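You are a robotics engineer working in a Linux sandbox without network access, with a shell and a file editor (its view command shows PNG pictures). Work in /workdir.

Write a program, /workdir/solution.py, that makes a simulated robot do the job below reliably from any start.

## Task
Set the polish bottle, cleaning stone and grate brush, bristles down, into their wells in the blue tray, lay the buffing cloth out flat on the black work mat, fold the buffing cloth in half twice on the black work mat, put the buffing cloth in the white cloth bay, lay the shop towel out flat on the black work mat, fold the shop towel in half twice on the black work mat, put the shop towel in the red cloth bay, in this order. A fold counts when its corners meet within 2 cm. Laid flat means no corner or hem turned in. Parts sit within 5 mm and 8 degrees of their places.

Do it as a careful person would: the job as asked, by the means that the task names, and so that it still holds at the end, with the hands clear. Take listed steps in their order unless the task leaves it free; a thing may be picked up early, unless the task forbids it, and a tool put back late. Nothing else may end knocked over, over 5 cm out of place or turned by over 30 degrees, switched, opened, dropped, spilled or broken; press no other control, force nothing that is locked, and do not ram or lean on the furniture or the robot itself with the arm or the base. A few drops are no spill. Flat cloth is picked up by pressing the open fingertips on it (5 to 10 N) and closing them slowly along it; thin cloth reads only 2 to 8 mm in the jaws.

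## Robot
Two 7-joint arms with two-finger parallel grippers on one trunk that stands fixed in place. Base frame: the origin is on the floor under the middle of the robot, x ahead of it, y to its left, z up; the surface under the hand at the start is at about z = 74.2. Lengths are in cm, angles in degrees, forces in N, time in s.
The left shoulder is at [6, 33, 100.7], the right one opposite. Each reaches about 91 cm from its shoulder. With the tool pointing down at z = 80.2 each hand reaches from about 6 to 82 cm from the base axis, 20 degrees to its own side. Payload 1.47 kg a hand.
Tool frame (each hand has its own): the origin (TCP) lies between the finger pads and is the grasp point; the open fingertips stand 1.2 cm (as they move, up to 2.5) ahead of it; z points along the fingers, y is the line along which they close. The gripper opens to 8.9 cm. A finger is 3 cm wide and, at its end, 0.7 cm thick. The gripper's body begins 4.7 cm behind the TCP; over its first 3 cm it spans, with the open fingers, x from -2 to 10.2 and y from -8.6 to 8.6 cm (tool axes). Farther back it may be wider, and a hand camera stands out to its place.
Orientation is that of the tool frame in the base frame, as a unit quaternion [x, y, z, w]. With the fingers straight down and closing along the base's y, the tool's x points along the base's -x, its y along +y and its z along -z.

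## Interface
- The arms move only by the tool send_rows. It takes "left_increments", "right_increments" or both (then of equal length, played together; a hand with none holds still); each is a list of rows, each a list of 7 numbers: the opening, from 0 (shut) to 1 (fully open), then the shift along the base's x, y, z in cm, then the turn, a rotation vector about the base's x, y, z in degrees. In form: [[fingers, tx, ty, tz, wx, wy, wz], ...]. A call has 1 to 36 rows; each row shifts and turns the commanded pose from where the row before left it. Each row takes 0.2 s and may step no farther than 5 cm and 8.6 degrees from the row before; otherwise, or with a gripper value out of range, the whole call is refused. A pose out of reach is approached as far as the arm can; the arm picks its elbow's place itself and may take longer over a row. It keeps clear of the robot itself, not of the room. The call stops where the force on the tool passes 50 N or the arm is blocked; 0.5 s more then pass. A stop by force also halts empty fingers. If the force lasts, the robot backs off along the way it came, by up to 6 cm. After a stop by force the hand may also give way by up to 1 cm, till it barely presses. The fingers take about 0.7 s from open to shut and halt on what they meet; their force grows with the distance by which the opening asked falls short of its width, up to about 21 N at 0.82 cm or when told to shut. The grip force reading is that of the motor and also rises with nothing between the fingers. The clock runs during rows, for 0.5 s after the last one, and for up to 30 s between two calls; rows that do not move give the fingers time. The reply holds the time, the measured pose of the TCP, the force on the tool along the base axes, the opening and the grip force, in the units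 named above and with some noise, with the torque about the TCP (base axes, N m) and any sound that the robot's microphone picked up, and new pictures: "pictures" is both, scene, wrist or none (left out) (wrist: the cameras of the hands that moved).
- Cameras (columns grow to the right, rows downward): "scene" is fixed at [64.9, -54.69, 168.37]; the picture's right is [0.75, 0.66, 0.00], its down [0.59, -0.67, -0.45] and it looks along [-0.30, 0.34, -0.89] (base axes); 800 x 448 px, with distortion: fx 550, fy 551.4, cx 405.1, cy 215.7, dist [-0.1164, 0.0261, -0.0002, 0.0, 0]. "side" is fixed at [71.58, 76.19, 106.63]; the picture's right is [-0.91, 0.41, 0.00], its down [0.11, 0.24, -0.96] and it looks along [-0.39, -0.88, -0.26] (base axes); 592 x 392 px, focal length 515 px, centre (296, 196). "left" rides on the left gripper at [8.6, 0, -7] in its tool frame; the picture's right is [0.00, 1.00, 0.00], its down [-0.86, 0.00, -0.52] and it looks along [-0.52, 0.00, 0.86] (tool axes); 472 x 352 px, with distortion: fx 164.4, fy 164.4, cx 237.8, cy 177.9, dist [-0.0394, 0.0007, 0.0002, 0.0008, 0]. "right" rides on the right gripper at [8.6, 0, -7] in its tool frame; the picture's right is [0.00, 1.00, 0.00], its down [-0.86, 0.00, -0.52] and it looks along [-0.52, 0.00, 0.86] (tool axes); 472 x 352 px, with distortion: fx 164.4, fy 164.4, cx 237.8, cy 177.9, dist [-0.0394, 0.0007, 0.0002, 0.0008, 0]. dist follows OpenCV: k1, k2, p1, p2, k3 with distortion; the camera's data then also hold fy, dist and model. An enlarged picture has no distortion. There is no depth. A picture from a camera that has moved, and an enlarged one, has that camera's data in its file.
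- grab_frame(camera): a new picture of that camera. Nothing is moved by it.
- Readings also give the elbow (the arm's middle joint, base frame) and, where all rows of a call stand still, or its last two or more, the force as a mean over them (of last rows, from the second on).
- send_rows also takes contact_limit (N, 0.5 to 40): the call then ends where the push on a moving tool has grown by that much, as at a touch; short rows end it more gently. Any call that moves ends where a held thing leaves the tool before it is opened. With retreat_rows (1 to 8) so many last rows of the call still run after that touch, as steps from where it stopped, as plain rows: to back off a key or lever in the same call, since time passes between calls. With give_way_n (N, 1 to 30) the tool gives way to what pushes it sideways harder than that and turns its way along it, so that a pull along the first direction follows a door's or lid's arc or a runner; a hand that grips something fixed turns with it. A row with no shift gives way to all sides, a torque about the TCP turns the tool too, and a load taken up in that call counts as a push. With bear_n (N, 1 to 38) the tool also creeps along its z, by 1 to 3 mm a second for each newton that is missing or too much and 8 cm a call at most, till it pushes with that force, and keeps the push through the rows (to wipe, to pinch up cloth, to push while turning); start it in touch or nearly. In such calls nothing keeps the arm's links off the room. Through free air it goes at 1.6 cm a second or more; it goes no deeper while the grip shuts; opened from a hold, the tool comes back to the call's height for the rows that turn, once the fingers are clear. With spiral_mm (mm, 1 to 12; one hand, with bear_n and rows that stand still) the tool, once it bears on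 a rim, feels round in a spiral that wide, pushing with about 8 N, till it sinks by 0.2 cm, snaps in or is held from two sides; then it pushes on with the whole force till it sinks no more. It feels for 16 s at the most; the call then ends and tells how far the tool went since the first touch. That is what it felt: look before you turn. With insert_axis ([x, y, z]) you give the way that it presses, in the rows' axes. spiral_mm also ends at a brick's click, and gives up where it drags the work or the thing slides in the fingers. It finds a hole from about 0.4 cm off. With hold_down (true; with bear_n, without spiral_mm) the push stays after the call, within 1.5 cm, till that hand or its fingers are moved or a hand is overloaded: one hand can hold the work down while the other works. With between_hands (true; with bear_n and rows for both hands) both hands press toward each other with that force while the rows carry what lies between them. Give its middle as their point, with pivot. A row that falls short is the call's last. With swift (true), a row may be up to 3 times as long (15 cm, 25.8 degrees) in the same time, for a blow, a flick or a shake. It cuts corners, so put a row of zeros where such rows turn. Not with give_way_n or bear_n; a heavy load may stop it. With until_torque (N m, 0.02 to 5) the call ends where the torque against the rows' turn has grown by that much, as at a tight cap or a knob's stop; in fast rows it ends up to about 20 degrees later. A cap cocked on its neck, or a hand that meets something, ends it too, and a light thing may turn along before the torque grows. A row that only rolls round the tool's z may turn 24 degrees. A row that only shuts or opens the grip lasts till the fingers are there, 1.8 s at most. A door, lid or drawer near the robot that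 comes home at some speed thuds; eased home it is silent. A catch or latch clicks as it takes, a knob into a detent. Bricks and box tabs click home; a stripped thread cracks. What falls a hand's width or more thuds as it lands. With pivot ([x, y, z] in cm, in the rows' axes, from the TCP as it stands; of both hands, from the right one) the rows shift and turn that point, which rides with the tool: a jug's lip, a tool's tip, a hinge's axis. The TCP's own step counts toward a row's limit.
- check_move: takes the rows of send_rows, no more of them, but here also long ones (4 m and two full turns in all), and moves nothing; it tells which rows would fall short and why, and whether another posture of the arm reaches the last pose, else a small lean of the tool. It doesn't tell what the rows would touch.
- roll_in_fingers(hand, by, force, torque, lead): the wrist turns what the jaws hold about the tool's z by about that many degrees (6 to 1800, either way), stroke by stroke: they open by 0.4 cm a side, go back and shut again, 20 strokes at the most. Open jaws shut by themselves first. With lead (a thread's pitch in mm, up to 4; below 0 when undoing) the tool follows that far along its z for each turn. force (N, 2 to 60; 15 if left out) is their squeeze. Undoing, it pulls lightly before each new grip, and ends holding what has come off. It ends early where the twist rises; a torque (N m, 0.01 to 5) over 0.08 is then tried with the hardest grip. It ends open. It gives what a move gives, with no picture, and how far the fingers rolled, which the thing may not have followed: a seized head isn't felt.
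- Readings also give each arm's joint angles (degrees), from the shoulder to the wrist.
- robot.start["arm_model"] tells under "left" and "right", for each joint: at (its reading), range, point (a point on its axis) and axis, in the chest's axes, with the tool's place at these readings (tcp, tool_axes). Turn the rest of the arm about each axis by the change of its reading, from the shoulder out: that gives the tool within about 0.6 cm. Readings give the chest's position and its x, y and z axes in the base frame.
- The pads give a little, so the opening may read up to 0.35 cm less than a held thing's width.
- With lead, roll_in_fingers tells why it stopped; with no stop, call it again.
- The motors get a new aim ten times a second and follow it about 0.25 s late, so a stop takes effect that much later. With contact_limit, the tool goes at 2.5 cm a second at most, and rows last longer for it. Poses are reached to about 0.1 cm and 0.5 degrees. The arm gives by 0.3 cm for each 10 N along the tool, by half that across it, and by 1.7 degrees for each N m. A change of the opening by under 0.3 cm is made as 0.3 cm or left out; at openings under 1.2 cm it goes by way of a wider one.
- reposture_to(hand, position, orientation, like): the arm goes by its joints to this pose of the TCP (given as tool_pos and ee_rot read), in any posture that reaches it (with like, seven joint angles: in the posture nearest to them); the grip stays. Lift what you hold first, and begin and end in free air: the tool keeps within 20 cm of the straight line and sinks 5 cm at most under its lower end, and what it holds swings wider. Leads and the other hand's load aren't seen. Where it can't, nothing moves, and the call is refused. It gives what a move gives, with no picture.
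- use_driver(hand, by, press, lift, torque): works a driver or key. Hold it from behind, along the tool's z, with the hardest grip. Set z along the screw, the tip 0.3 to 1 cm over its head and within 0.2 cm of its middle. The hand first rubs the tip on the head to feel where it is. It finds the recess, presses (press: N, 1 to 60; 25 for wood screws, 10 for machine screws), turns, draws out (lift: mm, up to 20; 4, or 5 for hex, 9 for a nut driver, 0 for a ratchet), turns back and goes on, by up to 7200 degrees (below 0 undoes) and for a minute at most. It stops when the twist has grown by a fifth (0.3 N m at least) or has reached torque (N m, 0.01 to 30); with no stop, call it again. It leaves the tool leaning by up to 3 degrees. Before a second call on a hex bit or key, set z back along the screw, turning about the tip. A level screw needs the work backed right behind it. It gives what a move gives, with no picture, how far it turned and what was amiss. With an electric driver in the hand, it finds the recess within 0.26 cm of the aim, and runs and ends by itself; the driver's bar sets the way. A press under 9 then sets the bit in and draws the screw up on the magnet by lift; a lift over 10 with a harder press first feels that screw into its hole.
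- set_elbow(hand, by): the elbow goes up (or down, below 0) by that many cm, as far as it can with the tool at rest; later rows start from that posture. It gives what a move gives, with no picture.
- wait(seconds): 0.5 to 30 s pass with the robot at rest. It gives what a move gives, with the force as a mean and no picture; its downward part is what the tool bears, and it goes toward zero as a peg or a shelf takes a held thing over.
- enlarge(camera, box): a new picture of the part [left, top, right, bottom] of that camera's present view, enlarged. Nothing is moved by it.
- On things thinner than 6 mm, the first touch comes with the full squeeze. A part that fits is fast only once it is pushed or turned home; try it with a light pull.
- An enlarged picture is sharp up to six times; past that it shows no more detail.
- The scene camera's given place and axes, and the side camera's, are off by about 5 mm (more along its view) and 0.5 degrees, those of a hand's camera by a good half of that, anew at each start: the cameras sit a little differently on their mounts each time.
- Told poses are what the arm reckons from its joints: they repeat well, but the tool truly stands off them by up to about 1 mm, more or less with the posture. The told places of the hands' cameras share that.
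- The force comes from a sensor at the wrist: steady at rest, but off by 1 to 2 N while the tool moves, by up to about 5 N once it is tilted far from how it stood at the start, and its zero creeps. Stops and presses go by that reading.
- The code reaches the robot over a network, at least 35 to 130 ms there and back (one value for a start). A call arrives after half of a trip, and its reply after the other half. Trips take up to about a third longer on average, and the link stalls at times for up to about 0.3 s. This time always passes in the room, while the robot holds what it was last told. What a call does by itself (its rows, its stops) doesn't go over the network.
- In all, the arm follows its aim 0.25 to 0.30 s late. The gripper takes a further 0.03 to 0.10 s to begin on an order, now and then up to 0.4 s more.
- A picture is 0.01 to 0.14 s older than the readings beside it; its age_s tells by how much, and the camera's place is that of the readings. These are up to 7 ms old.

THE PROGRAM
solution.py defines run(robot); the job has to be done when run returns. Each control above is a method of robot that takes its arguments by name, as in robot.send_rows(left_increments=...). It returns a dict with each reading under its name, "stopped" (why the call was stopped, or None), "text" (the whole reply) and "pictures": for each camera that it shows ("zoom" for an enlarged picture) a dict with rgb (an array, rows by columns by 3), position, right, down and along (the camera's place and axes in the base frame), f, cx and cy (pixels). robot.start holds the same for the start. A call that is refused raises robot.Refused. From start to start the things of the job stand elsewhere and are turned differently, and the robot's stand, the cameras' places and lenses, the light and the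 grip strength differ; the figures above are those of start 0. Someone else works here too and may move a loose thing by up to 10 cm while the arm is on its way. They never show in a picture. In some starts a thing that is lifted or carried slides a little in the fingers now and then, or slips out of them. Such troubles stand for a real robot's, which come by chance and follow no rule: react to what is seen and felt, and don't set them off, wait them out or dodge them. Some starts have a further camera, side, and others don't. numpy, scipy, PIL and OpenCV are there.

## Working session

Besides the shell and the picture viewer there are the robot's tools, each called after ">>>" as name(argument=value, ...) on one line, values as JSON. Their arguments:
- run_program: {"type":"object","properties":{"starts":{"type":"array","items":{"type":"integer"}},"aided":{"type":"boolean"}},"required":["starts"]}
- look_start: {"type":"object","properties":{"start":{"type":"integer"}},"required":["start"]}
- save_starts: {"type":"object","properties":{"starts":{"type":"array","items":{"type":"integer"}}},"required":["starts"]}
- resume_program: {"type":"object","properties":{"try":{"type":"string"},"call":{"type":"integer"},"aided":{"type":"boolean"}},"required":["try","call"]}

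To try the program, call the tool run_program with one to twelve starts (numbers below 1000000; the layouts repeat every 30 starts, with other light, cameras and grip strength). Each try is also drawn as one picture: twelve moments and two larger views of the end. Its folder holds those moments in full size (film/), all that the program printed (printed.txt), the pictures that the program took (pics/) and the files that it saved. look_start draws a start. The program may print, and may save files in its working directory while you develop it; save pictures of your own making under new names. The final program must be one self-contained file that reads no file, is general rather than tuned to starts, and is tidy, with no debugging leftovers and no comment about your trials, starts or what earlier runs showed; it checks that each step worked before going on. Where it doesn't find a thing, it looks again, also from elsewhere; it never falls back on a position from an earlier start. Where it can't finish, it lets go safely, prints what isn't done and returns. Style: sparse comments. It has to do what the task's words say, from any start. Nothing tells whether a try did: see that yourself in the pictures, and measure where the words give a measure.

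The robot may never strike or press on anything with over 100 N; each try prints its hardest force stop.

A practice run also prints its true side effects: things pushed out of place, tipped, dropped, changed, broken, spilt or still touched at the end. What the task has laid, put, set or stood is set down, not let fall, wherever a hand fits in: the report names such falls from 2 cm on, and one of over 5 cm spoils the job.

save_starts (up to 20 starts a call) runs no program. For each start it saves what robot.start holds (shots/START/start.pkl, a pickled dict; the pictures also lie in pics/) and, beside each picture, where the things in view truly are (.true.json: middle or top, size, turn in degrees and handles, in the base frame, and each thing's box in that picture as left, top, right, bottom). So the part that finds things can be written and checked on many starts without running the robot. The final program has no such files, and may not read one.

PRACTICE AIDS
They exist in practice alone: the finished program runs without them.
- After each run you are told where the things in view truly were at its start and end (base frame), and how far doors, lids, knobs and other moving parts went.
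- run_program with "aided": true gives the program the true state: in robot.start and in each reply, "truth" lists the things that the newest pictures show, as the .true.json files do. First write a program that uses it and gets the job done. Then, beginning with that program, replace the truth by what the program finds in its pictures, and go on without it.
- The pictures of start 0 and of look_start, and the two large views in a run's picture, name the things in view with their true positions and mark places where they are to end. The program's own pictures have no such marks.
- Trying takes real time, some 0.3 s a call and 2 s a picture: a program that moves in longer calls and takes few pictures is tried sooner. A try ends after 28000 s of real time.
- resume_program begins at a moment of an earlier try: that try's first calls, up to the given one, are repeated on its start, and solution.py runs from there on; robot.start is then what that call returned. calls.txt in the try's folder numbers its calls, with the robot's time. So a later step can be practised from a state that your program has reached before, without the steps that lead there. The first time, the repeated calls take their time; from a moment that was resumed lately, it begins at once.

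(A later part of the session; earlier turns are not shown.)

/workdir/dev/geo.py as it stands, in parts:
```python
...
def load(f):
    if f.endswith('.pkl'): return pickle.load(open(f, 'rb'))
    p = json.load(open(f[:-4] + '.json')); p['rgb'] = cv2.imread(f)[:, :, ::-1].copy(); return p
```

View /workdir/view/m.png

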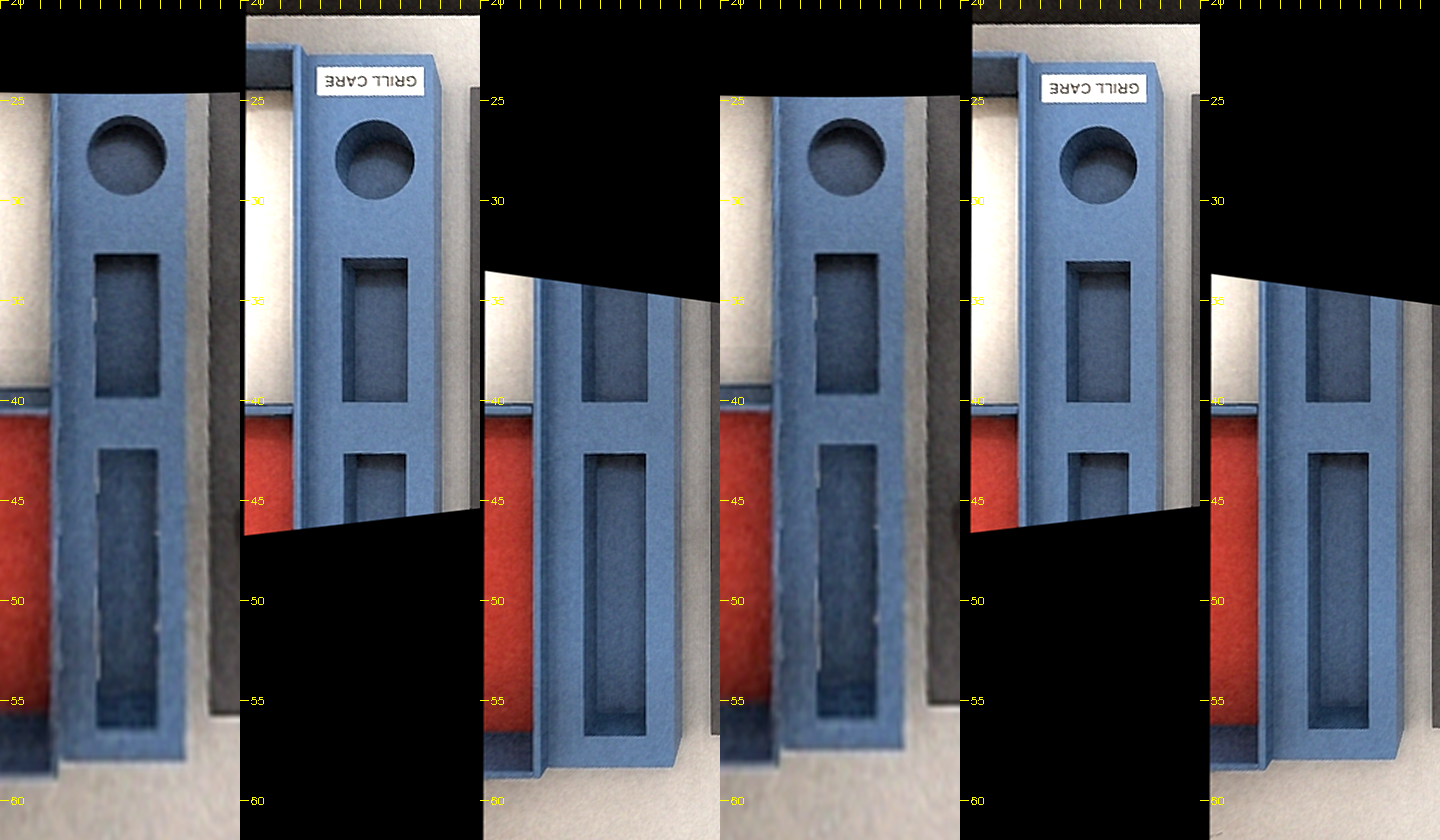

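```bash
cd /workdir; cat > dev/lib1.py <<'E'
import numpy as np, cv2, time, pickle, os
from scipy.spatial.transform import Rotation as Rot
np.set_printoptions(precision=2, suppress=True, linewidth=200)
DOWN = np.diag([-1., 1., -1.])
H = ('left', 'right')
SH = {'left': np.array([6, 33.]), 'right': np.array([6, -33.])}
def Rz(a): return Rot.from_euler('z', a, degrees=True).as_matrix()
def ori(yaw, lean=(0, 0)):
    "lean: horizontal vector, direction in which the fingers point, length in degrees"
    return Rot.from_rotvec([lean[1], -lean[0], 0], degrees=True).as_matrix() @ Rz(yaw) @ DOWN
def heading(h, p):
    d = np.array(p[:2]) - SH[h]; return np.degrees(np.arctan2(d[1], d[0]))
def pick_yaw(h, p, yaw, period=180, near=None):
    hd = heading(h, p); lo, hi = (hd + 5, hd + 340) if h == 'left' else (hd - 340, hd - 5)
    c = [yaw + k * period for k in range(-8, 9) if lo <= yaw + k * period <= hi]
    return min(c, key=lambda a: abs(a - (near if near is not None else (lo + hi) / 2)))
class Bot:
    def __init__(s, robot):
        s.r = robot; s.last = robot.start; s.truth = {}; s.t0 = time.time()
        s.grip = {h: 1. if robot.start[h + '_opening'] > 8.5 else (0. if robot.start[h + '_opening'] < 1 else robot.start[h + '_opening'] / 8.9) for h in H}
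        s.take(robot.start); s.n = 0
    def take(s, r):
        if 'left_tool_pos' in r: s.last = r
        for t in r.get('truth', []) or []: s.truth[t['name']] = t
        return r
    def pos(s, h): return np.array(s.last[h + '_tool_pos'], float)
    def R(s, h): return Rot.from_quat(s.last[h + '_ee_rot']).as_matrix()
    def lean(s, h):
        z = s.R(h)[:, 2]; n = np.hypot(z[0], z[1])
        return z[:2] / max(n, 1e-9) * np.degrees(np.arctan2(n, -z[2]))
    def yaw(s, h):
        x = (ori(0, s.lean(h)) @ DOWN).T @ s.R(h)[:, 0]; a = np.degrees(np.arctan2(-x[1], -x[0]))
        j7 = s.last[h + '_joint angles'][6]; hd = heading(h, s.pos(h))
        guess = hd + 177 + j7 if h == 'left' else hd - 165 - j7
        return a + 360 * round((guess - a) / 360)
    def show(s, tag, hs=H):
        r = s.last
        print(tag, 't', r['time_s'], f'real {time.time()-s.t0:.0f}', 'stop', r['stopped'], *[f"| {h[0]} {s.pos(h)} yaw {s.yaw(h):.1f} F {r[h+'_ft_force']} op {r[h+'_opening']} gf {r[h+'_gripper_force']}" for h in hs])
    def rows(s, **kw):
        n = max(len(kw.get(h + '_increments', [])) for h in H)
        for i in range(0, n, 36):
            k = dict(kw)
            for h in H:
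                if h + '_increments' in k:
                    k[h + '_increments'] = [[float(v) for v in row] for row in k[h + '_increments'][i:i + 36]]
                    s.grip[h] = k[h + '_increments'][-1][0]
            r = s.take(s.r.send_rows(**k))
            if r['stopped']: break
        return r
    def path(s, paths, step=4., turn=8., **kw):
        "paths: hand -> list of dict(p, yaw, lean, g, n)"
        out = {h: [] for h in paths}
        cur = {h: dict(p=s.pos(h), yaw=s.yaw(h), lean=s.lean(h), g=s.grip[h]) for h in paths}
        for i in range(len(next(iter(paths.values())))):
            nxt = {}; n = 1
            for h, p in paths.items():
                c = cur[h]; q = dict(c); q.update({k: (np.array(v, float) if k in ('p', 'lean') else v) for k, v in p[i].items() if v is not None})
                if 'd' in q: q['p'] = q['p'] + q.pop('d')
                if 'z' in q: q['p'] = np.r_[q['p'][:2], q.pop('z')]
                n = max(n, q.pop('n', 1), int(np.ceil(np.linalg.norm(q['p'] - c['p']) / step - 1e-6)), int(np.ceil((abs(q['yaw'] - c['yaw']) + np.linalg.norm(q['lean'] - c['lean'])) / turn)))
                nxt[h] = q
            for h, q in nxt.items():
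                c = cur[h]; R0 = ori(c['yaw'], c['lean'])
                for k in range(1, n + 1):
                    t = k / n; R1 = ori(c['yaw'] + t * (q['yaw'] - c['yaw']), c['lean'] + t * (q['lean'] - c['lean']))
                    out[h].append([c['g'] + t * (q['g'] - c['g']), *((q['p'] - c['p']) / n), *Rot.from_matrix(R1 @ R0.T).as_rotvec(degrees=True)]); R0 = R1
                    out[h][-1][0] = min(1, max(0, out[h][-1][0]))
            cur = nxt
        return s.rows(**{h + '_increments': v for h, v in out.items()}, **kw)
    def go(s, h, *pts, **kw): return s.path({h: list(pts)}, **kw)
    def keep(s, name, p, r):
        if name: pickle.dump(dict(p, truth=r.get('truth'), pose={k: v for k, v in s.last.items() if k != 'pictures'}), open(f'{name}.pkl', 'wb'))
        return p
    def snap(s, cam, name=None):
        r = s.take(s.r.grab_frame(camera=cam)); return s.keep(name, r['pictures'][cam], r)
    def zoom(s, cam, box, name=None):
        r = s.take(s.r.enlarge(camera=cam, box=[int(v) for v in box])); return s.keep(name, r['pictures']['zoom'], r)
    def zoom_at(s, cam, X, rad, name=None):
        p = s.r.start['pictures'].get(cam) if s.r.start.get('pictures') else None
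        if p is None:
            s.cams = getattr(s, 'cams', {})
            if cam not in s.cams: s.cams[cam] = s.snap(cam)
            p = s.cams[cam]
        d = np.array(X) - p['position']; z = d @ p['along']; u = p['cx'] + p['f'] * (d @ p['right']) / z; v = p['cy'] + p['f'] * (d @ p['down']) / z
        w = p['f'] * rad / z; hh, ww = p['rgb'].shape[:2]; k = hh / ww
        return s.zoom(cam, [max(0, u - w), max(0, v - w * k), min(ww, u + w), min(hh, v + w * k)], name)
    def cloth(s, name, tag=''):
        t = s.truth[name]; print('   ', tag, name, t['centre'], 'own', t['own_corners'], 'open', t['lies_open'], 'top', t['top_z'], {k: v for k, v in t.items() if k not in ('name', 'centre', 'own_corners', 'lies_open', 'top_z', 'box', 'corners')})
D = dict
def aided_parts(b):
    T = b.truth; tr = np.array(T['care kit tray']['centre'][:2]); h = 'right'
    b.path({'left': [D(p=[35, 40, 104], yaw=90)]})
    for name, off, zg, w in (('polish bottle', (-12.95, 9.5), 81.5, 3.8), ('cleaning stone', (-4.2, 9.5), 78.4, 3.1), ('grate brush', (9.25, 9.5), 78.4, 2.9)):
        t = T[name]; c = np.array(t['centre'][:2]); well = tr + off
        y1 = pick_yaw(h, well, 0)
        y0 = pick_yaw(h, c, t['yaw'] + 90, near=y1) if name != 'polish bottle' else y1
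        g = (w + 2.4) / 8.9
        b.go(h, D(z=94), D(p=[*c, 94], yaw=y0, g=g), D(z=zg + 3), D(z=zg, n=3)); b.show('at ' + name, [h])
        b.go(h, D(g=0, n=3), D(n=2)); b.show('shut', [h])
        b.go(h, D(z=94), D(p=[*well, 94], yaw=y1), D(z=zg + 2.5)); b.show('over', [h])
        b.go(h, D(p=[*well, zg - .5], yaw=y1, lean=(0, 0), n=6), contact_limit=4); b.show('down', [h])
        b.snap('scene'); print(T[name])
        b.go(h, D(g=(w + 1) / 8.9, n=2), D(n=2), D(z=94))
        b.snap('right'); print(T[name])
E
cat > dev/e2.py <<'E'
def run(robot):
    b = Bot(robot)
    aided_parts(b)
    b.snap('scene')
E
cat dev/lib1.py dev/e2.py > solution.py
```

```text
(no output)
```

>>> run_program(starts=[8], aided=true)

```text
start 8: the program ran to its end; ended at 48 s after 23 calls; force stops 0; side effects: none; picture: runs/004_start8/film.png
truly, at the start (base frame, cm): polish bottle middle [54.2, -4.1, 80.1], turned 105.0 degrees; cleaning stone middle [52.4, -17.3, 76.3], turned -41.0 degrees; grate brush middle [35.8, -12.0, 76.1], turned 14.0 degrees; buffing cloth middle [37.0, 22.6, 74.6], its own corners [[26.5, 36.2, 74.1], [28.3, 9.6, 74.1], [46.9, 9.1, 74.1], [46.5, 35.3, 74.1]], 62% lying open; black work mat top [45.6, -11.1, 74.2], turned -90.0 degrees; white cloth bay top [36.6, -45.3, 74.3], turned -90.0 degrees; shop towel middle [62.3, 23.3, 74.9], its own corners [[54.3, 36.2, 74.1], [50.6, 10.3, 74.2], [72.7, 11.2, 74.1], [72.6, 36.9, 74.1]], 61% lying open; red cloth bay top [54.6, -45.3, 74.3], turned -90.0 degrees; care kit tray middle [45.6, -42.1, 75.5], turned -90.0 degrees
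truly, at the end (base frame, cm): polish bottle middle [32.7, -32.6, 80.3], turned 105.0 degrees; cleaning stone middle [41.6, -32.6, 76.5], turned -89.0 degrees; grate brush middle [54.8, -32.6, 76.4], turned 90.0 degrees; buffing cloth middle [37.0, 22.6, 74.6], its own corners [[26.5, 36.2, 74.1], [28.3, 9.6, 74.1], [46.9, 9.1, 74.1], [46.5, 35.3, 74.1]], 62% lying open; black work mat top [45.6, -11.1, 74.2], turned -90.0 degrees; white cloth bay top [36.6, -45.3, 74.3], turned -90.0 degrees; shop towel middle [62.3, 23.3, 74.9], its own corners [[54.3, 36.2, 74.1], [50.6, 10.3, 74.2], [72.7, 11.2, 74.1], [72.6, 36.9, 74.1]], 61% lying open; red cloth bay top [54.6, -45.3, 74.3], turned -90.0 degrees; care kit tray middle [45.6, -42.1, 75.5], turned -90.0 degrees
 [54.23 -4.23 81.43] yaw -180.1 F [0.1, 0.0, 0.2] op 6.08 gf 0.0
shut t 12.0 real 11 stop None | r [54.21 -4.19 81.45] yaw -180.1 F [0.2, 0.3, 0.1] op 3.69 gf 21.9
over t 15.8 real 16 stop None | r [ 32.58 -32.68  84.06] yaw -180.0 F [0.3, -0.2, -1.0] op 3.69 gf 21.6
down t 17.7 real 19 stop stopped in row 6 (right hand): the force on the tool changed by as much as was asked; the commanded pose now lies on the row's line, as far along as the tool got | r [ 32.71 -32.61  81.68] yaw -180.1 F [-0.3, -0.1, 1.4] op 3.69 gf 21.9
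{'name': 'polish bottle', 'centre': [32.8, -32.6, 80.4], 'size': [3.8, 3.8, 11.9], 'yaw': 105.0, 'tilt': 1, 'foot_top_z': [74.4, 86.3]}
{'name': 'polish bottle', 'centre': [32.7, -32.6, 80.3], 'size': [3.8, 3.8, 11.9], 'yaw': 105.0, 'tilt': 0, 'foot_top_z': [74.4, 86.3]}
at cleaning stone t 23.8 real 26 stop None | r [ 52.44 -17.34  78.43] yaw -131.0 F [0.2, -0.1, 0.0] op 5.41 gf 0.2
shut t 25.8 real 28 stop None | r [ 52.44 -17.34  78.44] yaw -131.0 F [0.2, -0.3, 0.1] op 3.12 gf 21.7
over t 29.4 real 33 stop None | r [ 41.31 -32.54  80.95] yaw -180.1 F [-0.1, 0.1, -0.2] op 3.12 gf 21.7
down t 30.6 real 35 stop stopped in row 3 (right hand): the force on the tool changed by as much as was asked; the commanded pose now lies on the row's line, as far along as the tool got | r [ 41.33 -32.63  80.36] yaw -180.0 F [0.5, -0.1, -0.6] op 3.12 gf 21.3
{'name': 'cleaning stone', 'centre': [41.3, -32.6, 78.2], 'size': [3.1, 7.1, 4.2], 'yaw': -90.0, 'tilt': 1, 'foot_top_z': [76.1, 80.3]}
{'name': 'cleaning stone', 'centre': [41.6, -32.6, 76.5], 'size': [3.1, 7.1, 4.2], 'yaw': -89.0, 'tilt': 0, 'foot_top_z': [74.4, 78.6]}
at grate brush t 37.3 real 42 stop None | r [ 35.79 -12.04  78.33] yaw -255.8 F [0.3, 0.0, -0.1] op 5.2 gf 0.1
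shut t 39.3 real 44 stop None | r [ 35.79 -12.05  78.34] yaw -255.9 F [0.3, 0.0, 0.1] op 2.89 gf 21.9
over t 43.6 real 50 stop None | r [ 54.88 -32.59  80.82] yaw -180.1 F [0.1, -0.2, -0.8] op 2.89 gf 21.7
down t 45.5 real 53 stop stopped in row 6 (right hand): the force on the tool changed by as much as was asked; the commanded pose now lies on the row's line, as far along as the tool got | r [ 54.82 -32.61  78.7 ] yaw -180.1 F [-0.2, -0.1, 0.7] op 2.89 gf 21.6
{'name': 'grate brush', 'centre': [54.8, -32.6, 76.5], 'size': [2.9, 14.1, 3.8], 'yaw': 90.0, 'tilt': 0, 'foot_top_z': [74.5, 78.4]}
{'name': 'grate brush', 'centre': [54.8, -32.6, 76.4], 'size': [2.9, 14.1, 3.8], 'yaw': 90.0, 'tilt': 1, 'foot_top_z': [74.4, 78.4]}
```

```bash
cd /workdir; tail -5 runs/004_start8/calls.txt; python3 - <<'E'
import pickle,numpy as np
for s in range(30):
    d=pickle.load(open(f'shots/{s}/start.pkl','rb'))
    print(s,[ (c,np.round(d['pictures'][c]['position']).tolist(),d['pictures'][c]['f']) for c in ('scene','side')], d['pictures']['left']['f'],d['pictures']['right']['f'], d['left_joint angles'][6], d['right_joint angles'][6])
E
```

```text
19 45.5 s send_rows
20 45.5 s grab_frame
21 48.1 s send_rows
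22 48.2 s grab_frame
23 48.2 s grab_frame
0 [('scene', [65.0, -55.0, 168.0], 550.0), ('side', [72.0, 76.0, 107.0], 514.7)] 164.4 164.4 -150.4 -139.1
1 [('scene', [42.0, 146.0, 179.0], 564.6), ('side', [18.0, 87.0, 128.0], 457.7)] 164.4 164.4 -150.8 -141.3
2 [('scene', [80.0, 61.0, 157.0], 391.2), ('side', [17.0, 97.0, 108.0], 538.5)] 164.4 164.4 -143.6 -141.3
3 [('scene', [84.0, 76.0, 191.0], 511.2), ('side', [55.0, 94.0, 107.0], 538.5)] 164.4 164.4 -154.4 -139.9
4 [('scene', [67.0, 56.0, 157.0], 395.7), ('side', [13.0, 109.0, 136.0], 538.5)] 164.4 164.4 -142.1 -137.3
5 [('scene', [75.0, 37.0, 166.0], 412.3), ('side', [76.0, 77.0, 112.0], 525.6)] 164.4 164.4 -147.3 -139.6
6 [('scene', [46.0, 97.0, 165.0], 564.6), ('side', [17.0, 82.0, 112.0], 538.5)] 164.4 164.4 -153.6 -138.6
7 [('scene', [83.0, 63.0, 138.0], 431.3), ('side', [12.0, 75.0, 123.0], 535.1)] 164.4 164.4 -153.5 -138.8
8 [('scene', [45.0, 74.0, 136.0], 443.3), ('side', [8.0, 150.0, 142.0], 538.5)] 164.4 164.4 -152.1 -138.7
9 [('scene', [21.0, 116.0, 158.0], 564.6), ('side', [77.0, 83.0, 130.0], 432.0)] 164.4 164.4 156.1 -137.9
10 [('scene', [63.0, 58.0, 166.0], 385.9), ('side', [84.0, 115.0, 142.0], 538.5)] 164.4 164.4 -146.1 -139.0
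11 [('scene', [49.0, 80.0, 144.0], 420.6), ('side', [-9.0, 113.0, 124.0], 538.5)] 164.4 164.4 -132.8 -141.1
12 [('scene', [86.0, -39.0, 166.0], 464.0), ('side', [23.0, 92.0, 110.0], 538.5)] 164.4 164.4 -145.5 -139.8
13 [('scene', [61.0, 71.0, 139.0], 425.8), ('side', [58.0, 147.0, 157.0], 538.5)] 164.4 164.4 -142.3 -134.1
14 [('scene', [82.0, 66.0, 142.0], 424.6), ('side', [70.0, 156.0, 142.0], 538.5)] 164.4 164.4 -161.8 -139.4
15 [('scene', [82.0, 77.0, 187.0], 519.5), ('side', [31.0, 90.0, 122.0], 495.4)] 164.4 164.4 -136.7 -149.7
16 [('scene', [-14.0, 45.0, 163.0], 510.2), ('side', [16.0, 123.0, 134.0], 538.5)] 164.4 164.4 -135.4 -147.0
17 [('scene', [80.0, 52.0, 155.0], 414.3), ('side', [26.0, 82.0, 110.0], 538.5)] 164.4 164.4 -142.4 -139.1
18 [('scene', [85.0, -40.0, 169.0], 552.5), ('side', [85.0, 75.0, 129.0], 403.9)] 164.4 164.4 -152.0 137.2
19 [('scene', [24.0, 107.0, 158.0], 564.6), ('side', [65.0, 80.0, 120.0], 483.6)] 164.4 164.4 -138.5 -138.8
20 [('scene', [8.0, 99.0, 159.0], 564.6), ('side', [64.0, 114.0, 117.0], 538.5)] 164.4 164.4 -151.5 -139.0
21 [('scene', [84.0, 66.0, 146.0], 426.1), ('side', [2.0, 82.0, 118.0], 538.5)] 164.4 164.4 -155.1 -139.6
22 [('scene', [87.0, 47.0, 155.0], 405.0), ('side', [33.0, 84.0, 109.0], 538.5)] 164.4 164.4 -153.0 -140.0
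23 [('scene', [56.0, 68.0, 157.0], 387.0), ('side', [8.0, 121.0, 119.0], 538.5)] 164.4 164.4 -158.4 137.0
24 [('scene', [72.0, 77.0, 192.0], 514.5), ('side', [25.0, 91.0, 119.0], 513.6)] 164.4 164.4 -148.3 -150.0
25 [('scene', [87.0, -38.0, 168.0], 470.1), ('side', [-14.0, 112.0, 115.0], 538.5)] 164.4 164.4 -158.2 -142.1
26 [('scene', [12.0, 70.0, 153.0], 563.9), ('side', [70.0, 85.0, 113.0], 486.1)] 164.4 164.4 -155.3 -141.1
27 [('scene', [72.0, 43.0, 164.0], 408.9), ('side', [10.0, 80.0, 128.0], 493.2)] 164.4 164.4 -138.6 -139.6
28 [('scene', [71.0, 63.0, 146.0], 412.7), ('side', [-2.0, 65.0, 129.0], 538.5)] 164.4 164.4 -152.2 -138.7
29 [('scene', [30.0, 70.0, 143.0], 457.5), ('side', [53.0, 149.0, 150.0], 538.5)] 164.4 164.4 -148.7 -139.0
```

View /workdir/runs/004_start8/film.png

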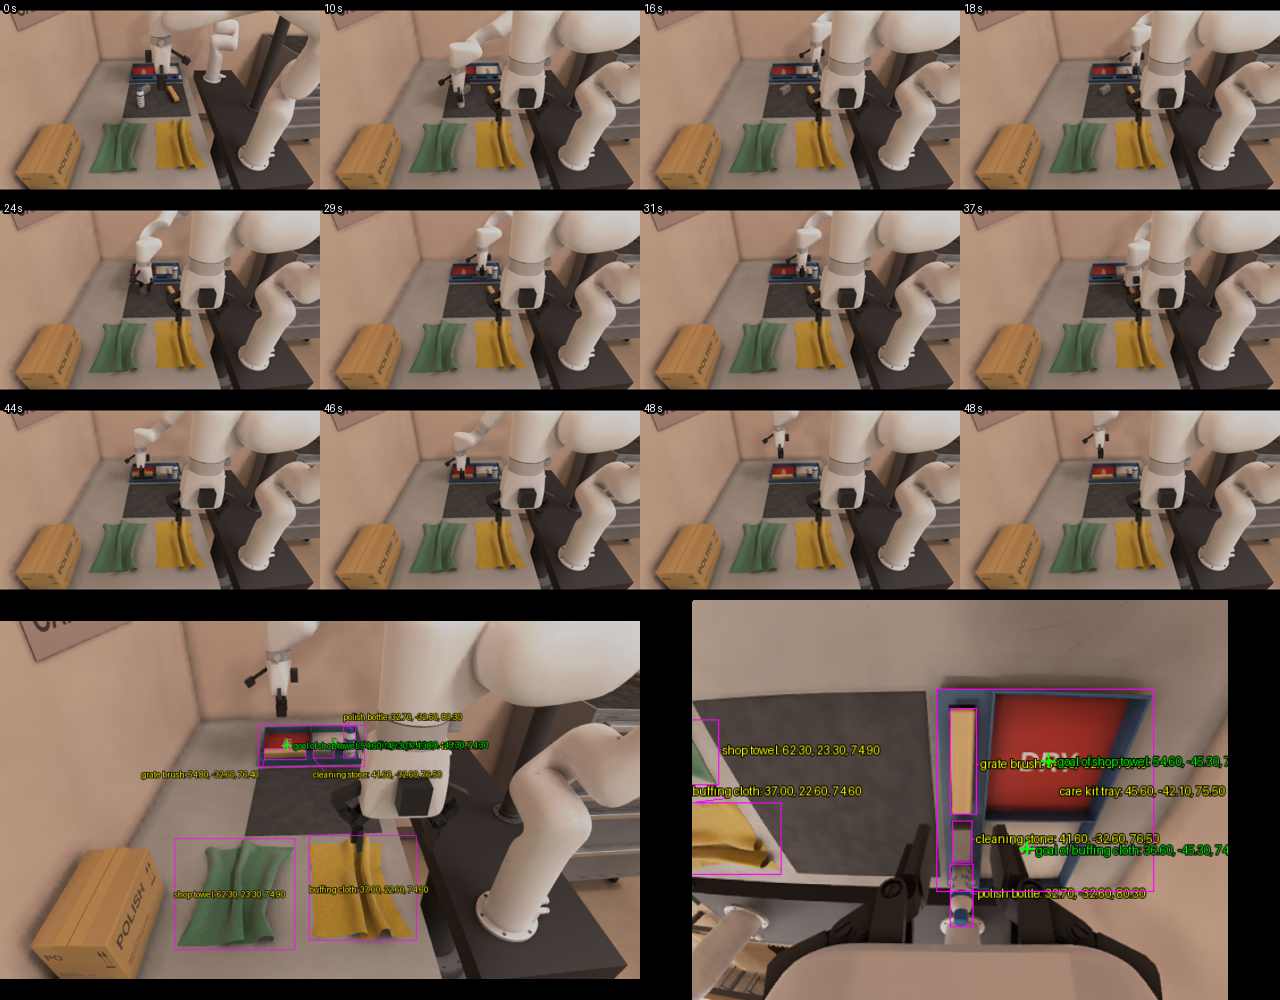

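```bash
cd /workdir; sed -i 's/(-4.2, 9.5)/(-4.05, 9.5)/' dev/lib1.py; cat > dev/e3.py <<'E'
def run(robot):
    b = Bot(robot)
    aided_parts(b)
    b.path({'left': [D(p=[40, 25, 100], yaw=90)], 'right': [D(p=[35, -30, 100], yaw=-90)]})
    b.snap('scene')
    h = 'left'
    for g in (1, .75, .5, .3, .15, 0):
        b.go(h, D(p=[45, 2, 78.5], yaw=90, g=g, n=4))
        b.go(h, D(z=74.5, n=16), contact_limit=3); b.show(f'touch {g}', [h])
        b.go(h, D(n=3)); b.show(f'rest {g}', [h])
        b.snap('left', f'tip{g}')
    b.go(h, D(z=90, g=1))
    b.snap('scene')
E
cat dev/lib1.py dev/e3.py > solution.py
```

```text
(no output)
```

>>> run_program(starts=[0], aided=true)

```text
start 0: the program ran to its end; ended at 88 s after 50 calls; force stops 0; side effects: none; picture: runs/005_start0/film.png
truly, at the start (base frame, cm): polish bottle middle [46.0, -0.5, 80.1], turned 168.0 degrees; cleaning stone middle [33.0, -6.5, 76.3], turned -17.0 degrees; grate brush middle [51.1, -21.3, 76.1], turned -60.0 degrees; buffing cloth middle [29.9, 26.3, 74.5], its own corners [[19.6, 39.8, 74.1], [20.8, 13.5, 74.1], [39.4, 12.4, 74.1], [40.0, 38.9, 74.1]], 64% lying open; black work mat top [40.6, -11.1, 74.2], turned -90.0 degrees; white cloth bay top [31.6, -45.3, 74.3], turned -90.0 degrees; shop towel middle [59.6, 26.7, 74.9], its own corners [[54.1, 40.9, 74.1], [45.8, 15.9, 74.2], [67.5, 12.9, 74.1], [72.2, 38.2, 74.1]], 61% lying open; red cloth bay top [49.6, -45.3, 74.3], turned -90.0 degrees; care kit tray middle [40.6, -42.1, 75.5], turned -90.0 degrees
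truly, at the end (base frame, cm): polish bottle middle [45.8, -1.6, 80.1], turned 166.0 degrees; cleaning stone middle [36.5, -32.5, 76.5], turned -90.0 degrees; grate brush middle [49.8, -32.5, 76.4], turned -90.0 degrees; buffing cloth middle [29.9, 26.3, 74.5], its own corners [[19.6, 39.8, 74.1], [20.8, 13.5, 74.1], [39.4, 12.4, 74.1], [40.0, 38.9, 74.1]], 64% lying open; black work mat top [40.6, -11.1, 74.2], turned -90.0 degrees; white cloth bay top [31.6, -45.3, 74.3], turned -90.0 degrees; shop towel middle [59.6, 26.7, 74.9], its own corners [[54.1, 40.9, 74.1], [45.8, 15.9, 74.2], [67.5, 12.9, 74.1], [72.2, 38.2, 74.1]], 61% lying open; red cloth bay top [49.6, -45.3, 74.3], turned -90.0 degrees; care kit tray middle [40.6, -42.1, 75.5], turned -90.0 degrees
he tool got | r [ 49.87 -32.55  78.91] yaw -179.8 F [0.2, -0.5, 0.0] op 2.88 gf 20.5
{'name': 'grate brush', 'centre': [49.8, -32.5, 76.4], 'size': [2.9, 14.1, 3.8], 'yaw': -90.0, 'tilt': 1, 'foot_top_z': [74.4, 78.4]}
{'name': 'grate brush', 'centre': [49.8, -32.5, 76.4], 'size': [2.9, 14.1, 3.8], 'yaw': -90.0, 'tilt': 1, 'foot_top_z': [74.4, 78.4]}
touch 1 t 66.7 real 61 stop stopped in row 3 (left hand): the force on the tool changed by as much as was asked; the commanded pose now lies on the row's line, as far along as the tool got | l [45.63  1.65 79.66] yaw 90.2 F [-0.3, 0.4, 1.4] op 8.9 gf 0.0
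rest 1 t 67.8 real 62 stop None | l [45.62  1.65 79.67] yaw 90.2 F [-0.2, 0.0, 1.4] op 8.9 gf 0.1
touch 0.75 t 70.4 real 66 stop stopped in row 3 (left hand): the force on the tool changed by as much as was asked; the commanded pose now lies on the row's line, as far along as the tool got | l [45.52  1.83 79.53] yaw 90.5 F [-0.4, 0.6, 1.8] op 6.69 gf 0.1
rest 0.75 t 71.7 real 67 stop None | l [45.51  1.85 79.53] yaw 90.4 F [-0.3, 0.5, 2.4] op 6.69 gf 0.1
touch 0.5 t 74.2 real 70 stop stopped in row 2 (left hand): the force on the tool changed by as much as was asked; the commanded pose now lies on the row's line, as far along as the tool got | l [45.43  1.94 79.4 ] yaw 90.3 F [0.0, 0.5, 1.2] op 4.42 gf 0.0
rest 0.5 t 75.3 real 71 stop None | l [45.43  1.9  79.42] yaw 90.3 F [-0.1, 0.4, 1.1] op 4.42 gf 0.1
touch 0.3 t 77.8 real 74 stop stopped in row 2 (left hand): the force on the tool changed by as much as was asked; the commanded pose now lies on the row's line, as far along as the tool got | l [45.43  2.03 79.28] yaw 90.3 F [-0.4, 0.5, 1.0] op 2.62 gf 0.0
rest 0.3 t 79.0 real 75 stop None | l [45.43  2.05 79.28] yaw 90.2 F [-0.2, 0.4, 0.8] op 2.62 gf 0.1
touch 0.15 t 81.6 real 79 stop stopped in row 2 (left hand): the force on the tool changed by as much as was asked; the commanded pose now lies on the row's line, as far along as the tool got | l [45.29  2.06 79.03] yaw 90.3 F [-0.5, 0.4, 0.7] op 1.28 gf 0.0
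rest 0.15 t 82.8 real 80 stop None | l [45.33  2.06 79.04] yaw 90.3 F [-0.1, 0.1, 0.1] op 1.28 gf 0.0
touch 0 t 85.3 real 85 stop stopped in row 2 (left hand): the force on the tool changed by as much as was asked; the commanded pose now lies on the row's line, as far along as the tool got | l [45.3   2.   78.99] yaw 90.1 F [-0.7, 0.5, 1.1] op 0.0 gf 17.4
rest 0 t 86.5 real 86 stop None | l [45.32  2.   79.  ] yaw 90.1 F [-0.3, 0.2, 0.6] op 0.0 gf 17.5
```

```bash
cd /workdir; head -12 runs/005_start0/printed.txt | cut -c1-330
```

```text
at polish bottle t 10.2 real 7 stop None | r [46.   -0.56 81.48] yaw -180.0 F [0.3, -0.5, 0.5] op 6.24 gf 0.1
shut t 12.4 real 9 stop None | r [46.11 -0.54 81.49] yaw -180.1 F [0.4, 0.1, 0.6] op 3.71 gf 20.6
over t 13.9 real 11 stop stopped in row 5 (right hand): the held thing left the tool; the commanded pose is now the measured one | r [45.44 -1.55 93.99] yaw -180.0 F [-0.1, -0.6, 0.3] op 0.0 gf 17.0
down t 29.7 real 22 stop None | r [ 27.62 -32.63  80.96] yaw -180.0 F [0.3, 0.0, 0.3] op 0.0 gf 17.0
{'name': 'polish bottle', 'centre': [46.0, -1.1, 80.1], 'size': [3.8, 3.8, 11.9], 'yaw': 165.0, 'tilt': 0, 'foot_top_z': [74.2, 86.1]}
{'name': 'polish bottle', 'centre': [46.0, -1.1, 80.1], 'size': [3.8, 3.8, 11.9], 'yaw': 165.0, 'tilt': 0, 'foot_top_z': [74.2, 86.1]}
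at cleaning stone t 36.7 real 28 stop None | r [33.07 -6.56 78.44] yaw -106.9 F [0.2, 0.1, 0.7] op 5.38 gf 0.1
shut t 38.7 real 30 stop None | r [33.07 -6.56 78.45] yaw -106.8 F [0.2, -0.3, 0.6] op 3.07 gf 20.7
over t 42.9 real 35 stop None | r [ 36.53 -32.61  80.89] yaw -180.1 F [0.1, -0.2, 0.1] op 3.07 gf 20.3
down t 44.8 real 38 stop stopped in row 6 (right hand): the force on the tool changed by as much as was asked; the commanded pose now lies on the row's line, as far along as the tool got | r [ 36.5  -32.54  78.66] yaw -180.0 F [0.0, -0.1, 1.4] op 3.07 gf 21.1
{'name': 'cleaning stone', 'centre': [36.5, -32.5, 76.5], 'size': [3.1, 7.1, 4.2], 'yaw': -90.0, 'tilt': 0, 'foot_top_z': [74.4, 78.6]}
{'name': 'cleaning stone', 'centre': [36.5, -32.5, 76.5], 'size': [3.1, 7.1, 4.2], 'yaw': -90.0, 'tilt': 0, 'foot_top_z': [74.4, 78.6]}
```

View /workdir/runs/005_start0/film.png

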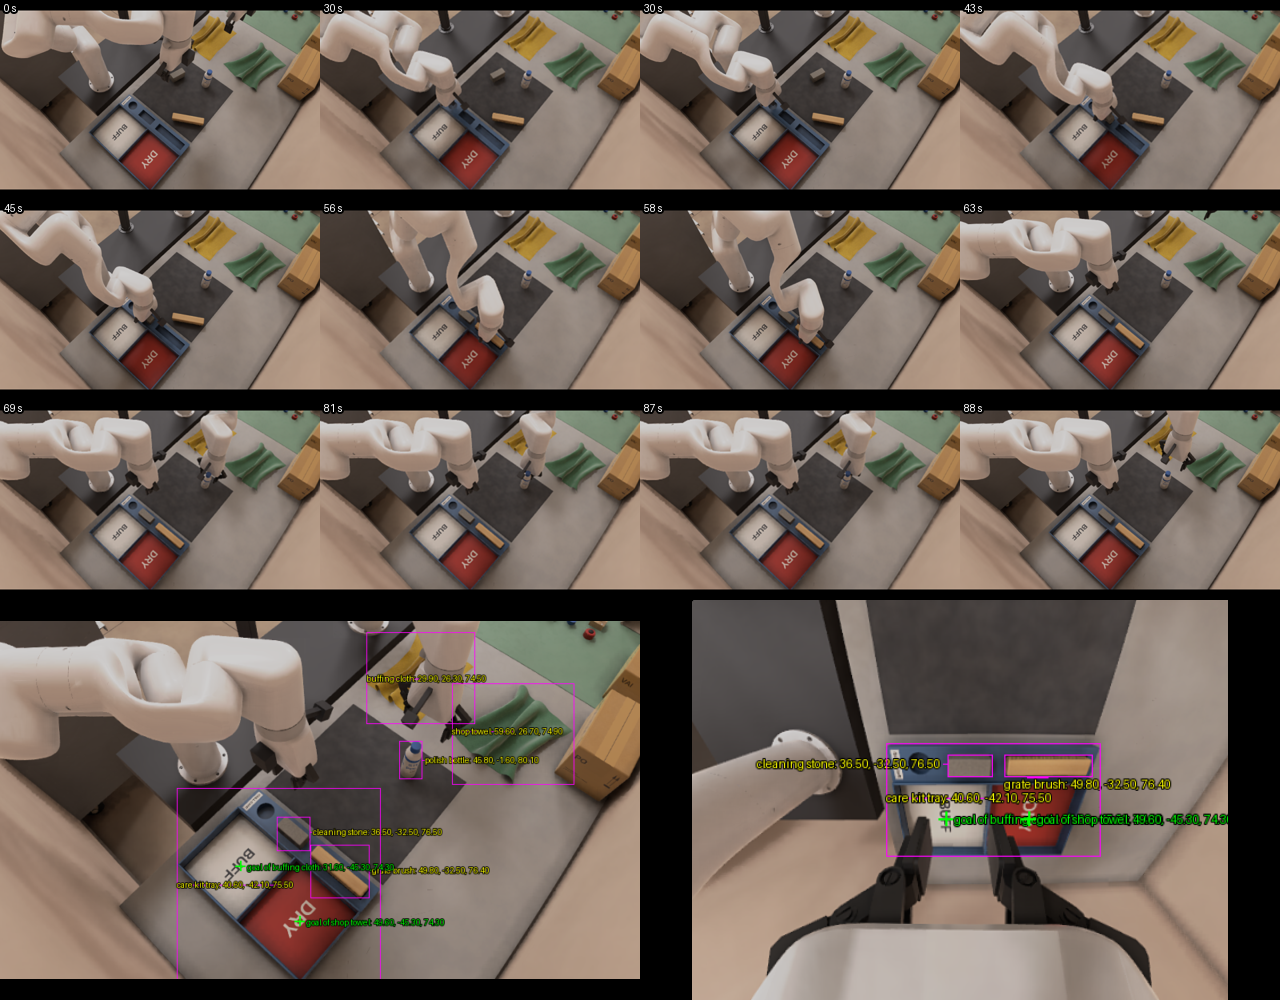

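```bash
cd /workdir; python3 - <<'E'
s=open('dev/lib1.py').read()
i=s.index('def aided_parts')
s=s[:i]+'''def aided_parts(b):
    T = b.truth; tr = np.array(T['care kit tray']['centre'][:2]); h = 'right'
    b.path({'left': [D(p=[35, 40, 104], yaw=90)]})
    for name, off, zg, w in (('polish bottle', (-12.95, 9.5), 81.5, 3.8), ('cleaning stone', (-4.05, 9.55), 78.4, 3.1), ('grate brush', (9.2, 9.55), 78.4, 2.9)):
      for attempt in range(4):
        b.snap('scene'); b.snap('right')
        t = T[name]; c = np.array(t['centre'][:2]); well = tr + off
        y1 = pick_yaw(h, well, 0)
        y0 = pick_yaw(h, c, t['yaw'] + 90, near=y1) if name != 'polish bottle' else y1
        g = (w + 2.4) / 8.9
        b.go(h, D(z=94), D(p=[*c, 94], yaw=y0, g=g)); b.snap('right')
        if np.linalg.norm(np.array(T[name]['centre'][:2]) - c) > .3: print('moved', T[name]); continue
        b.go(h, D(z=zg + 3), D(z=zg, n=3)); b.show('at ' + name, [h])
        b.go(h, D(g=0, n=3), D(n=2)); b.show('shut', [h])
        r = b.go(h, D(z=zg + 6), D(p=[*well, zg + 6], yaw=y1), D(z=zg + 2.5)); b.show('over', [h])
        if r['stopped']: b.go(h, D(z=94)); b.snap('right'); print(T[name]); continue
        b.go(h, D(p=[*well, zg - .5], yaw=y1, lean=(0, 0), n=6), contact_limit=4); b.show('down', [h])
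        b.go(h, D(g=(w + 1) / 8.9, n=2), D(n=2), D(z=94))
        b.snap('right'); print(T[name]); break
'''
open('dev/lib1.py','w').write(s)
E
cat dev/lib1.py dev/e3.py > solution.py
```

```text
(no output)
```

>>> run_program(starts=[0], aided=true)

```text
start 0: the program ran to its end; ended at 102 s after 77 calls; force stops 0; side effects: none; picture: runs/006_start0/film.png
truly, at the start (base frame, cm): polish bottle middle [46.0, -0.5, 80.1], turned 168.0 degrees; cleaning stone middle [33.0, -6.5, 76.3], turned -17.0 degrees; grate brush middle [51.1, -21.3, 76.1], turned -60.0 degrees; buffing cloth middle [29.9, 26.3, 74.5], its own corners [[19.6, 39.8, 74.1], [20.8, 13.5, 74.1], [39.4, 12.4, 74.1], [40.0, 38.9, 74.1]], 64% lying open; black work mat top [40.6, -11.1, 74.2], turned -90.0 degrees; white cloth bay top [31.6, -45.3, 74.3], turned -90.0 degrees; shop towel middle [59.6, 26.7, 74.9], its own corners [[54.1, 40.9, 74.1], [45.8, 15.9, 74.2], [67.5, 12.9, 74.1], [72.2, 38.2, 74.1]], 61% lying open; red cloth bay top [49.6, -45.3, 74.3], turned -90.0 degrees; care kit tray middle [40.6, -42.1, 75.5], turned -90.0 degrees
truly, at the end (base frame, cm): polish bottle middle [38.4, -16.9, 76.1], turned 162.0 degrees; cleaning stone middle [36.6, -32.5, 76.5], turned -90.0 degrees; grate brush middle [49.7, -32.4, 76.4], turned -90.0 degrees; buffing cloth middle [29.9, 26.3, 74.5], its own corners [[19.6, 39.8, 74.1], [20.8, 13.5, 74.1], [39.4, 12.4, 74.1], [40.0, 38.9, 74.1]], 64% lying open; black work mat top [40.6, -11.1, 74.2], turned -90.0 degrees; white cloth bay top [31.6, -45.3, 74.3], turned -90.0 degrees; shop towel middle [59.6, 26.7, 74.9], its own corners [[54.1, 40.9, 74.1], [45.8, 15.9, 74.2], [67.5, 12.9, 74.1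], [72.2, 38.2, 74.1]], 61% lying open; red cloth bay top [49.6, -45.3, 74.3], turned -90.0 degrees; care kit tray middle [40.6, -42.1, 75.5], turned -90.0 degrees
he force on the tool changed by as much as was asked; the commanded pose now lies on the row's line, as far along as the tool got | r [ 49.74 -32.47  78.71] yaw -180.0 F [-0.1, -0.1, -0.3] op 2.88 gf 20.9
{'name': 'grate brush', 'centre': [49.7, -32.4, 76.4], 'size': [2.9, 14.1, 3.8], 'yaw': -90.0, 'tilt': 1, 'foot_top_z': [74.4, 78.4]}
touch 1 t 73.4 real 87 stop stopped in row 14 (left hand): the force on the tool changed by as much as was asked; the commanded pose now lies on the row's line, as far along as the tool got | l [44.98  2.02 75.44] yaw 90.0 F [-1.1, 0.3, 1.2] op 8.9 gf 0.1
rest 1 t 74.6 real 89 stop None | l [44.99  2.02 75.44] yaw 90.0 F [-0.6, 0.0, 0.9] op 8.9 gf 0.2
touch 0.75 t 79.0 real 93 stop stopped in row 11 (left hand): the force on the tool changed by as much as was asked; the commanded pose now lies on the row's line, as far along as the tool got | l [45.01  2.03 76.16] yaw 90.0 F [0.1, -0.1, 0.4] op 6.69 gf 0.1
rest 0.75 t 80.3 real 95 stop None | l [45.    2.02 76.16] yaw 90.0 F [0.1, -0.1, 0.1] op 6.69 gf 0.0
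touch 0.5 t 84.3 real 99 stop stopped in row 10 (left hand): the force on the tool changed by as much as was asked; the commanded pose now lies on the row's line, as far along as the tool got | l [44.97  1.98 76.56] yaw 90.0 F [0.3, -0.4, 0.3] op 4.42 gf 0.0
rest 0.5 t 85.5 real 100 stop None | l [44.96  1.99 76.56] yaw 90.0 F [0.1, -0.3, 0.4] op 4.42 gf 0.0
touch 0.3 t 89.4 real 104 stop stopped in row 9 (left hand): the force on the tool changed by as much as was asked; the commanded pose now lies on the row's line, as far along as the tool got | l [44.98  1.94 76.71] yaw 89.8 F [-0.3, 0.0, 0.8] op 2.62 gf 0.2
rest 0.3 t 90.6 real 105 stop None | l [44.98  1.94 76.71] yaw 89.8 F [-0.2, -0.1, 0.6] op 2.62 gf 0.1
touch 0.15 t 94.5 real 109 stop stopped in row 9 (left hand): the force on the tool changed by as much as was asked; the commanded pose now lies on the row's line, as far along as the tool got | l [45.04  1.99 76.72] yaw 89.8 F [0.0, -0.1, 0.7] op 1.34 gf 0.1
rest 0.15 t 95.7 real 110 stop None | l [45.04  1.99 76.72] yaw 89.8 F [0.2, -0.3, 0.3] op 1.34 gf 0.1
touch 0 t 99.7 real 114 stop stopped in row 10 (left hand): the force on the tool changed by as much as was asked; the commanded pose now lies on the row's line, as far along as the tool got | l [44.96  2.01 76.64] yaw 90.4 F [0.0, 0.0, 0.4] op 0.0 gf 16.6
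rest 0 t 100.9 real 116 stop None | l [44.96  2.01 76.64] yaw 90.4 F [-0.1, -0.1, 0.1] op 0.0 gf 16.3
```

```bash
cd /workdir; d=$(ls -d runs/* | tail -1); echo $d; cut -c1-330 $d/printed.txt | sed 's/the force on the tool changed by as much as was asked; the commanded pose now lies on the row.s line, as far along as the tool got/TOUCH/'; tail -3 $d/calls.txt
```

```text
runs/006_start0
at polish bottle t 11.2 real 12 stop None | r [46.08 -0.55 81.54] yaw -179.9 F [0.5, -0.1, 0.7] op 6.24 gf 0.0
shut t 13.2 real 14 stop None | r [46.06 -0.55 81.53] yaw -179.9 F [0.4, -0.4, 0.7] op 3.71 gf 20.5
over t 15.4 real 16 stop stopped in row 8 (right hand): the held thing left the tool; the commanded pose is now the measured one | r [ 35.32 -19.12  87.45] yaw -179.9 F [-0.3, -0.1, -0.1] op 0.0 gf 17.3
{'name': 'polish bottle', 'centre': [38.4, -16.9, 76.1], 'size': [3.8, 3.8, 11.9], 'yaw': 162.0, 'tilt': 90, 'foot_top_z': [74.0, 78.2]}
at polish bottle t 20.1 real 24 stop None | r [ 38.39 -16.84  81.45] yaw -179.8 F [0.5, -0.2, 0.3] op 6.21 gf 0.0
shut t 22.3 real 26 stop None | r [ 38.39 -16.84  81.46] yaw -179.8 F [0.5, -0.3, 0.2] op 0.0 gf 15.7
over t 24.6 real 29 stop None | r [ 27.72 -32.63  84.04] yaw -180.5 F [0.0, -0.3, 0.3] op 0.0 gf 16.3
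down t 26.4 real 30 stop None | r [ 27.64 -32.58  80.94] yaw -179.8 F [0.4, 0.0, 0.1] op 0.0 gf 15.5
{'name': 'polish bottle', 'centre': [38.4, -16.9, 76.1], 'size': [3.8, 3.8, 11.9], 'yaw': 162.0, 'tilt': 90, 'foot_top_z': [74.0, 78.2]}
at cleaning stone t 34.2 real 39 stop None | r [32.97 -6.46 78.4 ] yaw -106.9 F [-0.1, -0.3, 0.2] op 5.41 gf 0.0
shut t 36.2 real 41 stop None | r [33.02 -6.41 78.4 ] yaw -106.8 F [-0.2, -0.1, 0.5] op 3.07 gf 21.3
over t 37.5 real 43 stop stopped in row 5 (right hand): the held thing left the tool; the commanded pose is now the measured one | r [ 33.82 -12.55  84.4 ] yaw -123.8 F [-0.2, 0.0, 0.2] op 0.0 gf 15.4
{'name': 'cleaning stone', 'centre': [33.4, -6.5, 76.3], 'size': [3.1, 7.1, 4.2], 'yaw': -18.0, 'tilt': 0, 'foot_top_z': [74.2, 78.4]}
at cleaning stone t 42.3 real 50 stop None | r [33.41 -6.53 78.4 ] yaw -108.2 F [0.1, -0.1, 0.1] op 5.5 gf 0.0
shut t 44.3 real 53 stop None | r [33.39 -6.52 78.4 ] yaw -108.2 F [0.1, 0.0, 0.3] op 3.07 gf 20.3
over t 47.5 real 57 stop None | r [ 36.53 -32.58  80.91] yaw -179.7 F [0.5, -0.2, 0.1] op 3.07 gf 20.6
down t 49.3 real 59 stop stopped in row 6 (right hand): TOUCH | r [ 36.54 -32.44  78.68] yaw -180.0 F [-0.1, 0.0, 1.0] op 3.07 gf 20.6
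{'name': 'cleaning stone', 'centre': [36.6, -32.5, 76.5], 'size': [3.1, 7.1, 4.2], 'yaw': -90.0, 'tilt': 0, 'foot_top_z': [74.4, 78.6]}
at grate brush t 56.1 real 68 stop None | r [ 51.14 -21.38  78.3 ] yaw -150.1 F [0.1, -0.1, 0.3] op 5.31 gf 0.1
shut t 58.0 real 70 stop None | r [ 51.19 -21.28  78.32] yaw -150.0 F [0.0, 0.0, 0.6] op 2.88 gf 20.8
over t 60.2 real 73 stop None | r [ 49.75 -32.59  80.94] yaw -180.1 F [-0.1, 0.0, -0.5] op 2.88 gf 21.0
down t 62.0 real 76 stop stopped in row 6 (right hand): TOUCH | r [ 49.74 -32.47  78.71] yaw -180.0 F [-0.1, -0.1, -0.3] op 2.88 gf 20.9
{'name': 'grate brush', 'centre': [49.7, -32.4, 76.4], 'size': [2.9, 14.1, 3.8], 'yaw': -90.0, 'tilt': 1, 'foot_top_z': [74.4, 78.4]}
touch 1 t 73.4 real 87 stop stopped in row 14 (left hand): TOUCH | l [44.98  2.02 75.44] yaw 90.0 F [-1.1, 0.3, 1.2] op 8.9 gf 0.1
rest 1 t 74.6 real 89 stop None | l [44.99  2.02 75.44] yaw 90.0 F [-0.6, 0.0, 0.9] op 8.9 gf 0.2
touch 0.75 t 79.0 real 93 stop stopped in row 11 (left hand): TOUCH | l [45.01  2.03 76.16] yaw 90.0 F [0.1, -0.1, 0.4] op 6.69 gf 0.1
rest 0.75 t 80.3 real 95 stop None | l [45.    2.02 76.16] yaw 90.0 F [0.1, -0.1, 0.1] op 6.69 gf 0.0
touch 0.5 t 84.3 real 99 stop stopped in row 10 (left hand): TOUCH | l [44.97  1.98 76.56] yaw 90.0 F [0.3, -0.4, 0.3] op 4.42 gf 0.0
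rest 0.5 t 85.5 real 100 stop None | l [44.96  1.99 76.56] yaw 90.0 F [0.1, -0.3, 0.4] op 4.42 gf 0.0
touch 0.3 t 89.4 real 104 stop stopped in row 9 (left hand): TOUCH | l [44.98  1.94 76.71] yaw 89.8 F [-0.3, 0.0, 0.8] op 2.62 gf 0.2
rest 0.3 t 90.6 real 105 stop None | l [44.98  1.94 76.71] yaw 89.8 F [-0.2, -0.1, 0.6] op 2.62 gf 0.1
touch 0.15 t 94.5 real 109 stop stopped in row 9 (left hand): TOUCH | l [45.04  1.99 76.72] yaw 89.8 F [0.0, -0.1, 0.7] op 1.34 gf 0.1
rest 0.15 t 95.7 real 110 stop None | l [45.04  1.99 76.72] yaw 89.8 F [0.2, -0.3, 0.3] op 1.34 gf 0.1
touch 0 t 99.7 real 114 stop stopped in row 10 (left hand): TOUCH | l [44.96  2.01 76.64] yaw 90.4 F [0.0, 0.0, 0.4] op 0.0 gf 16.6
rest 0 t 100.9 real 116 stop None | l [44.96  2.01 76.64] yaw 90.4 F [-0.1, -0.1, 0.1] op 0.0 gf 16.3
75 100.9 s grab_frame
76 102.3 s send_rows
77 102.4 s grab_frame
```

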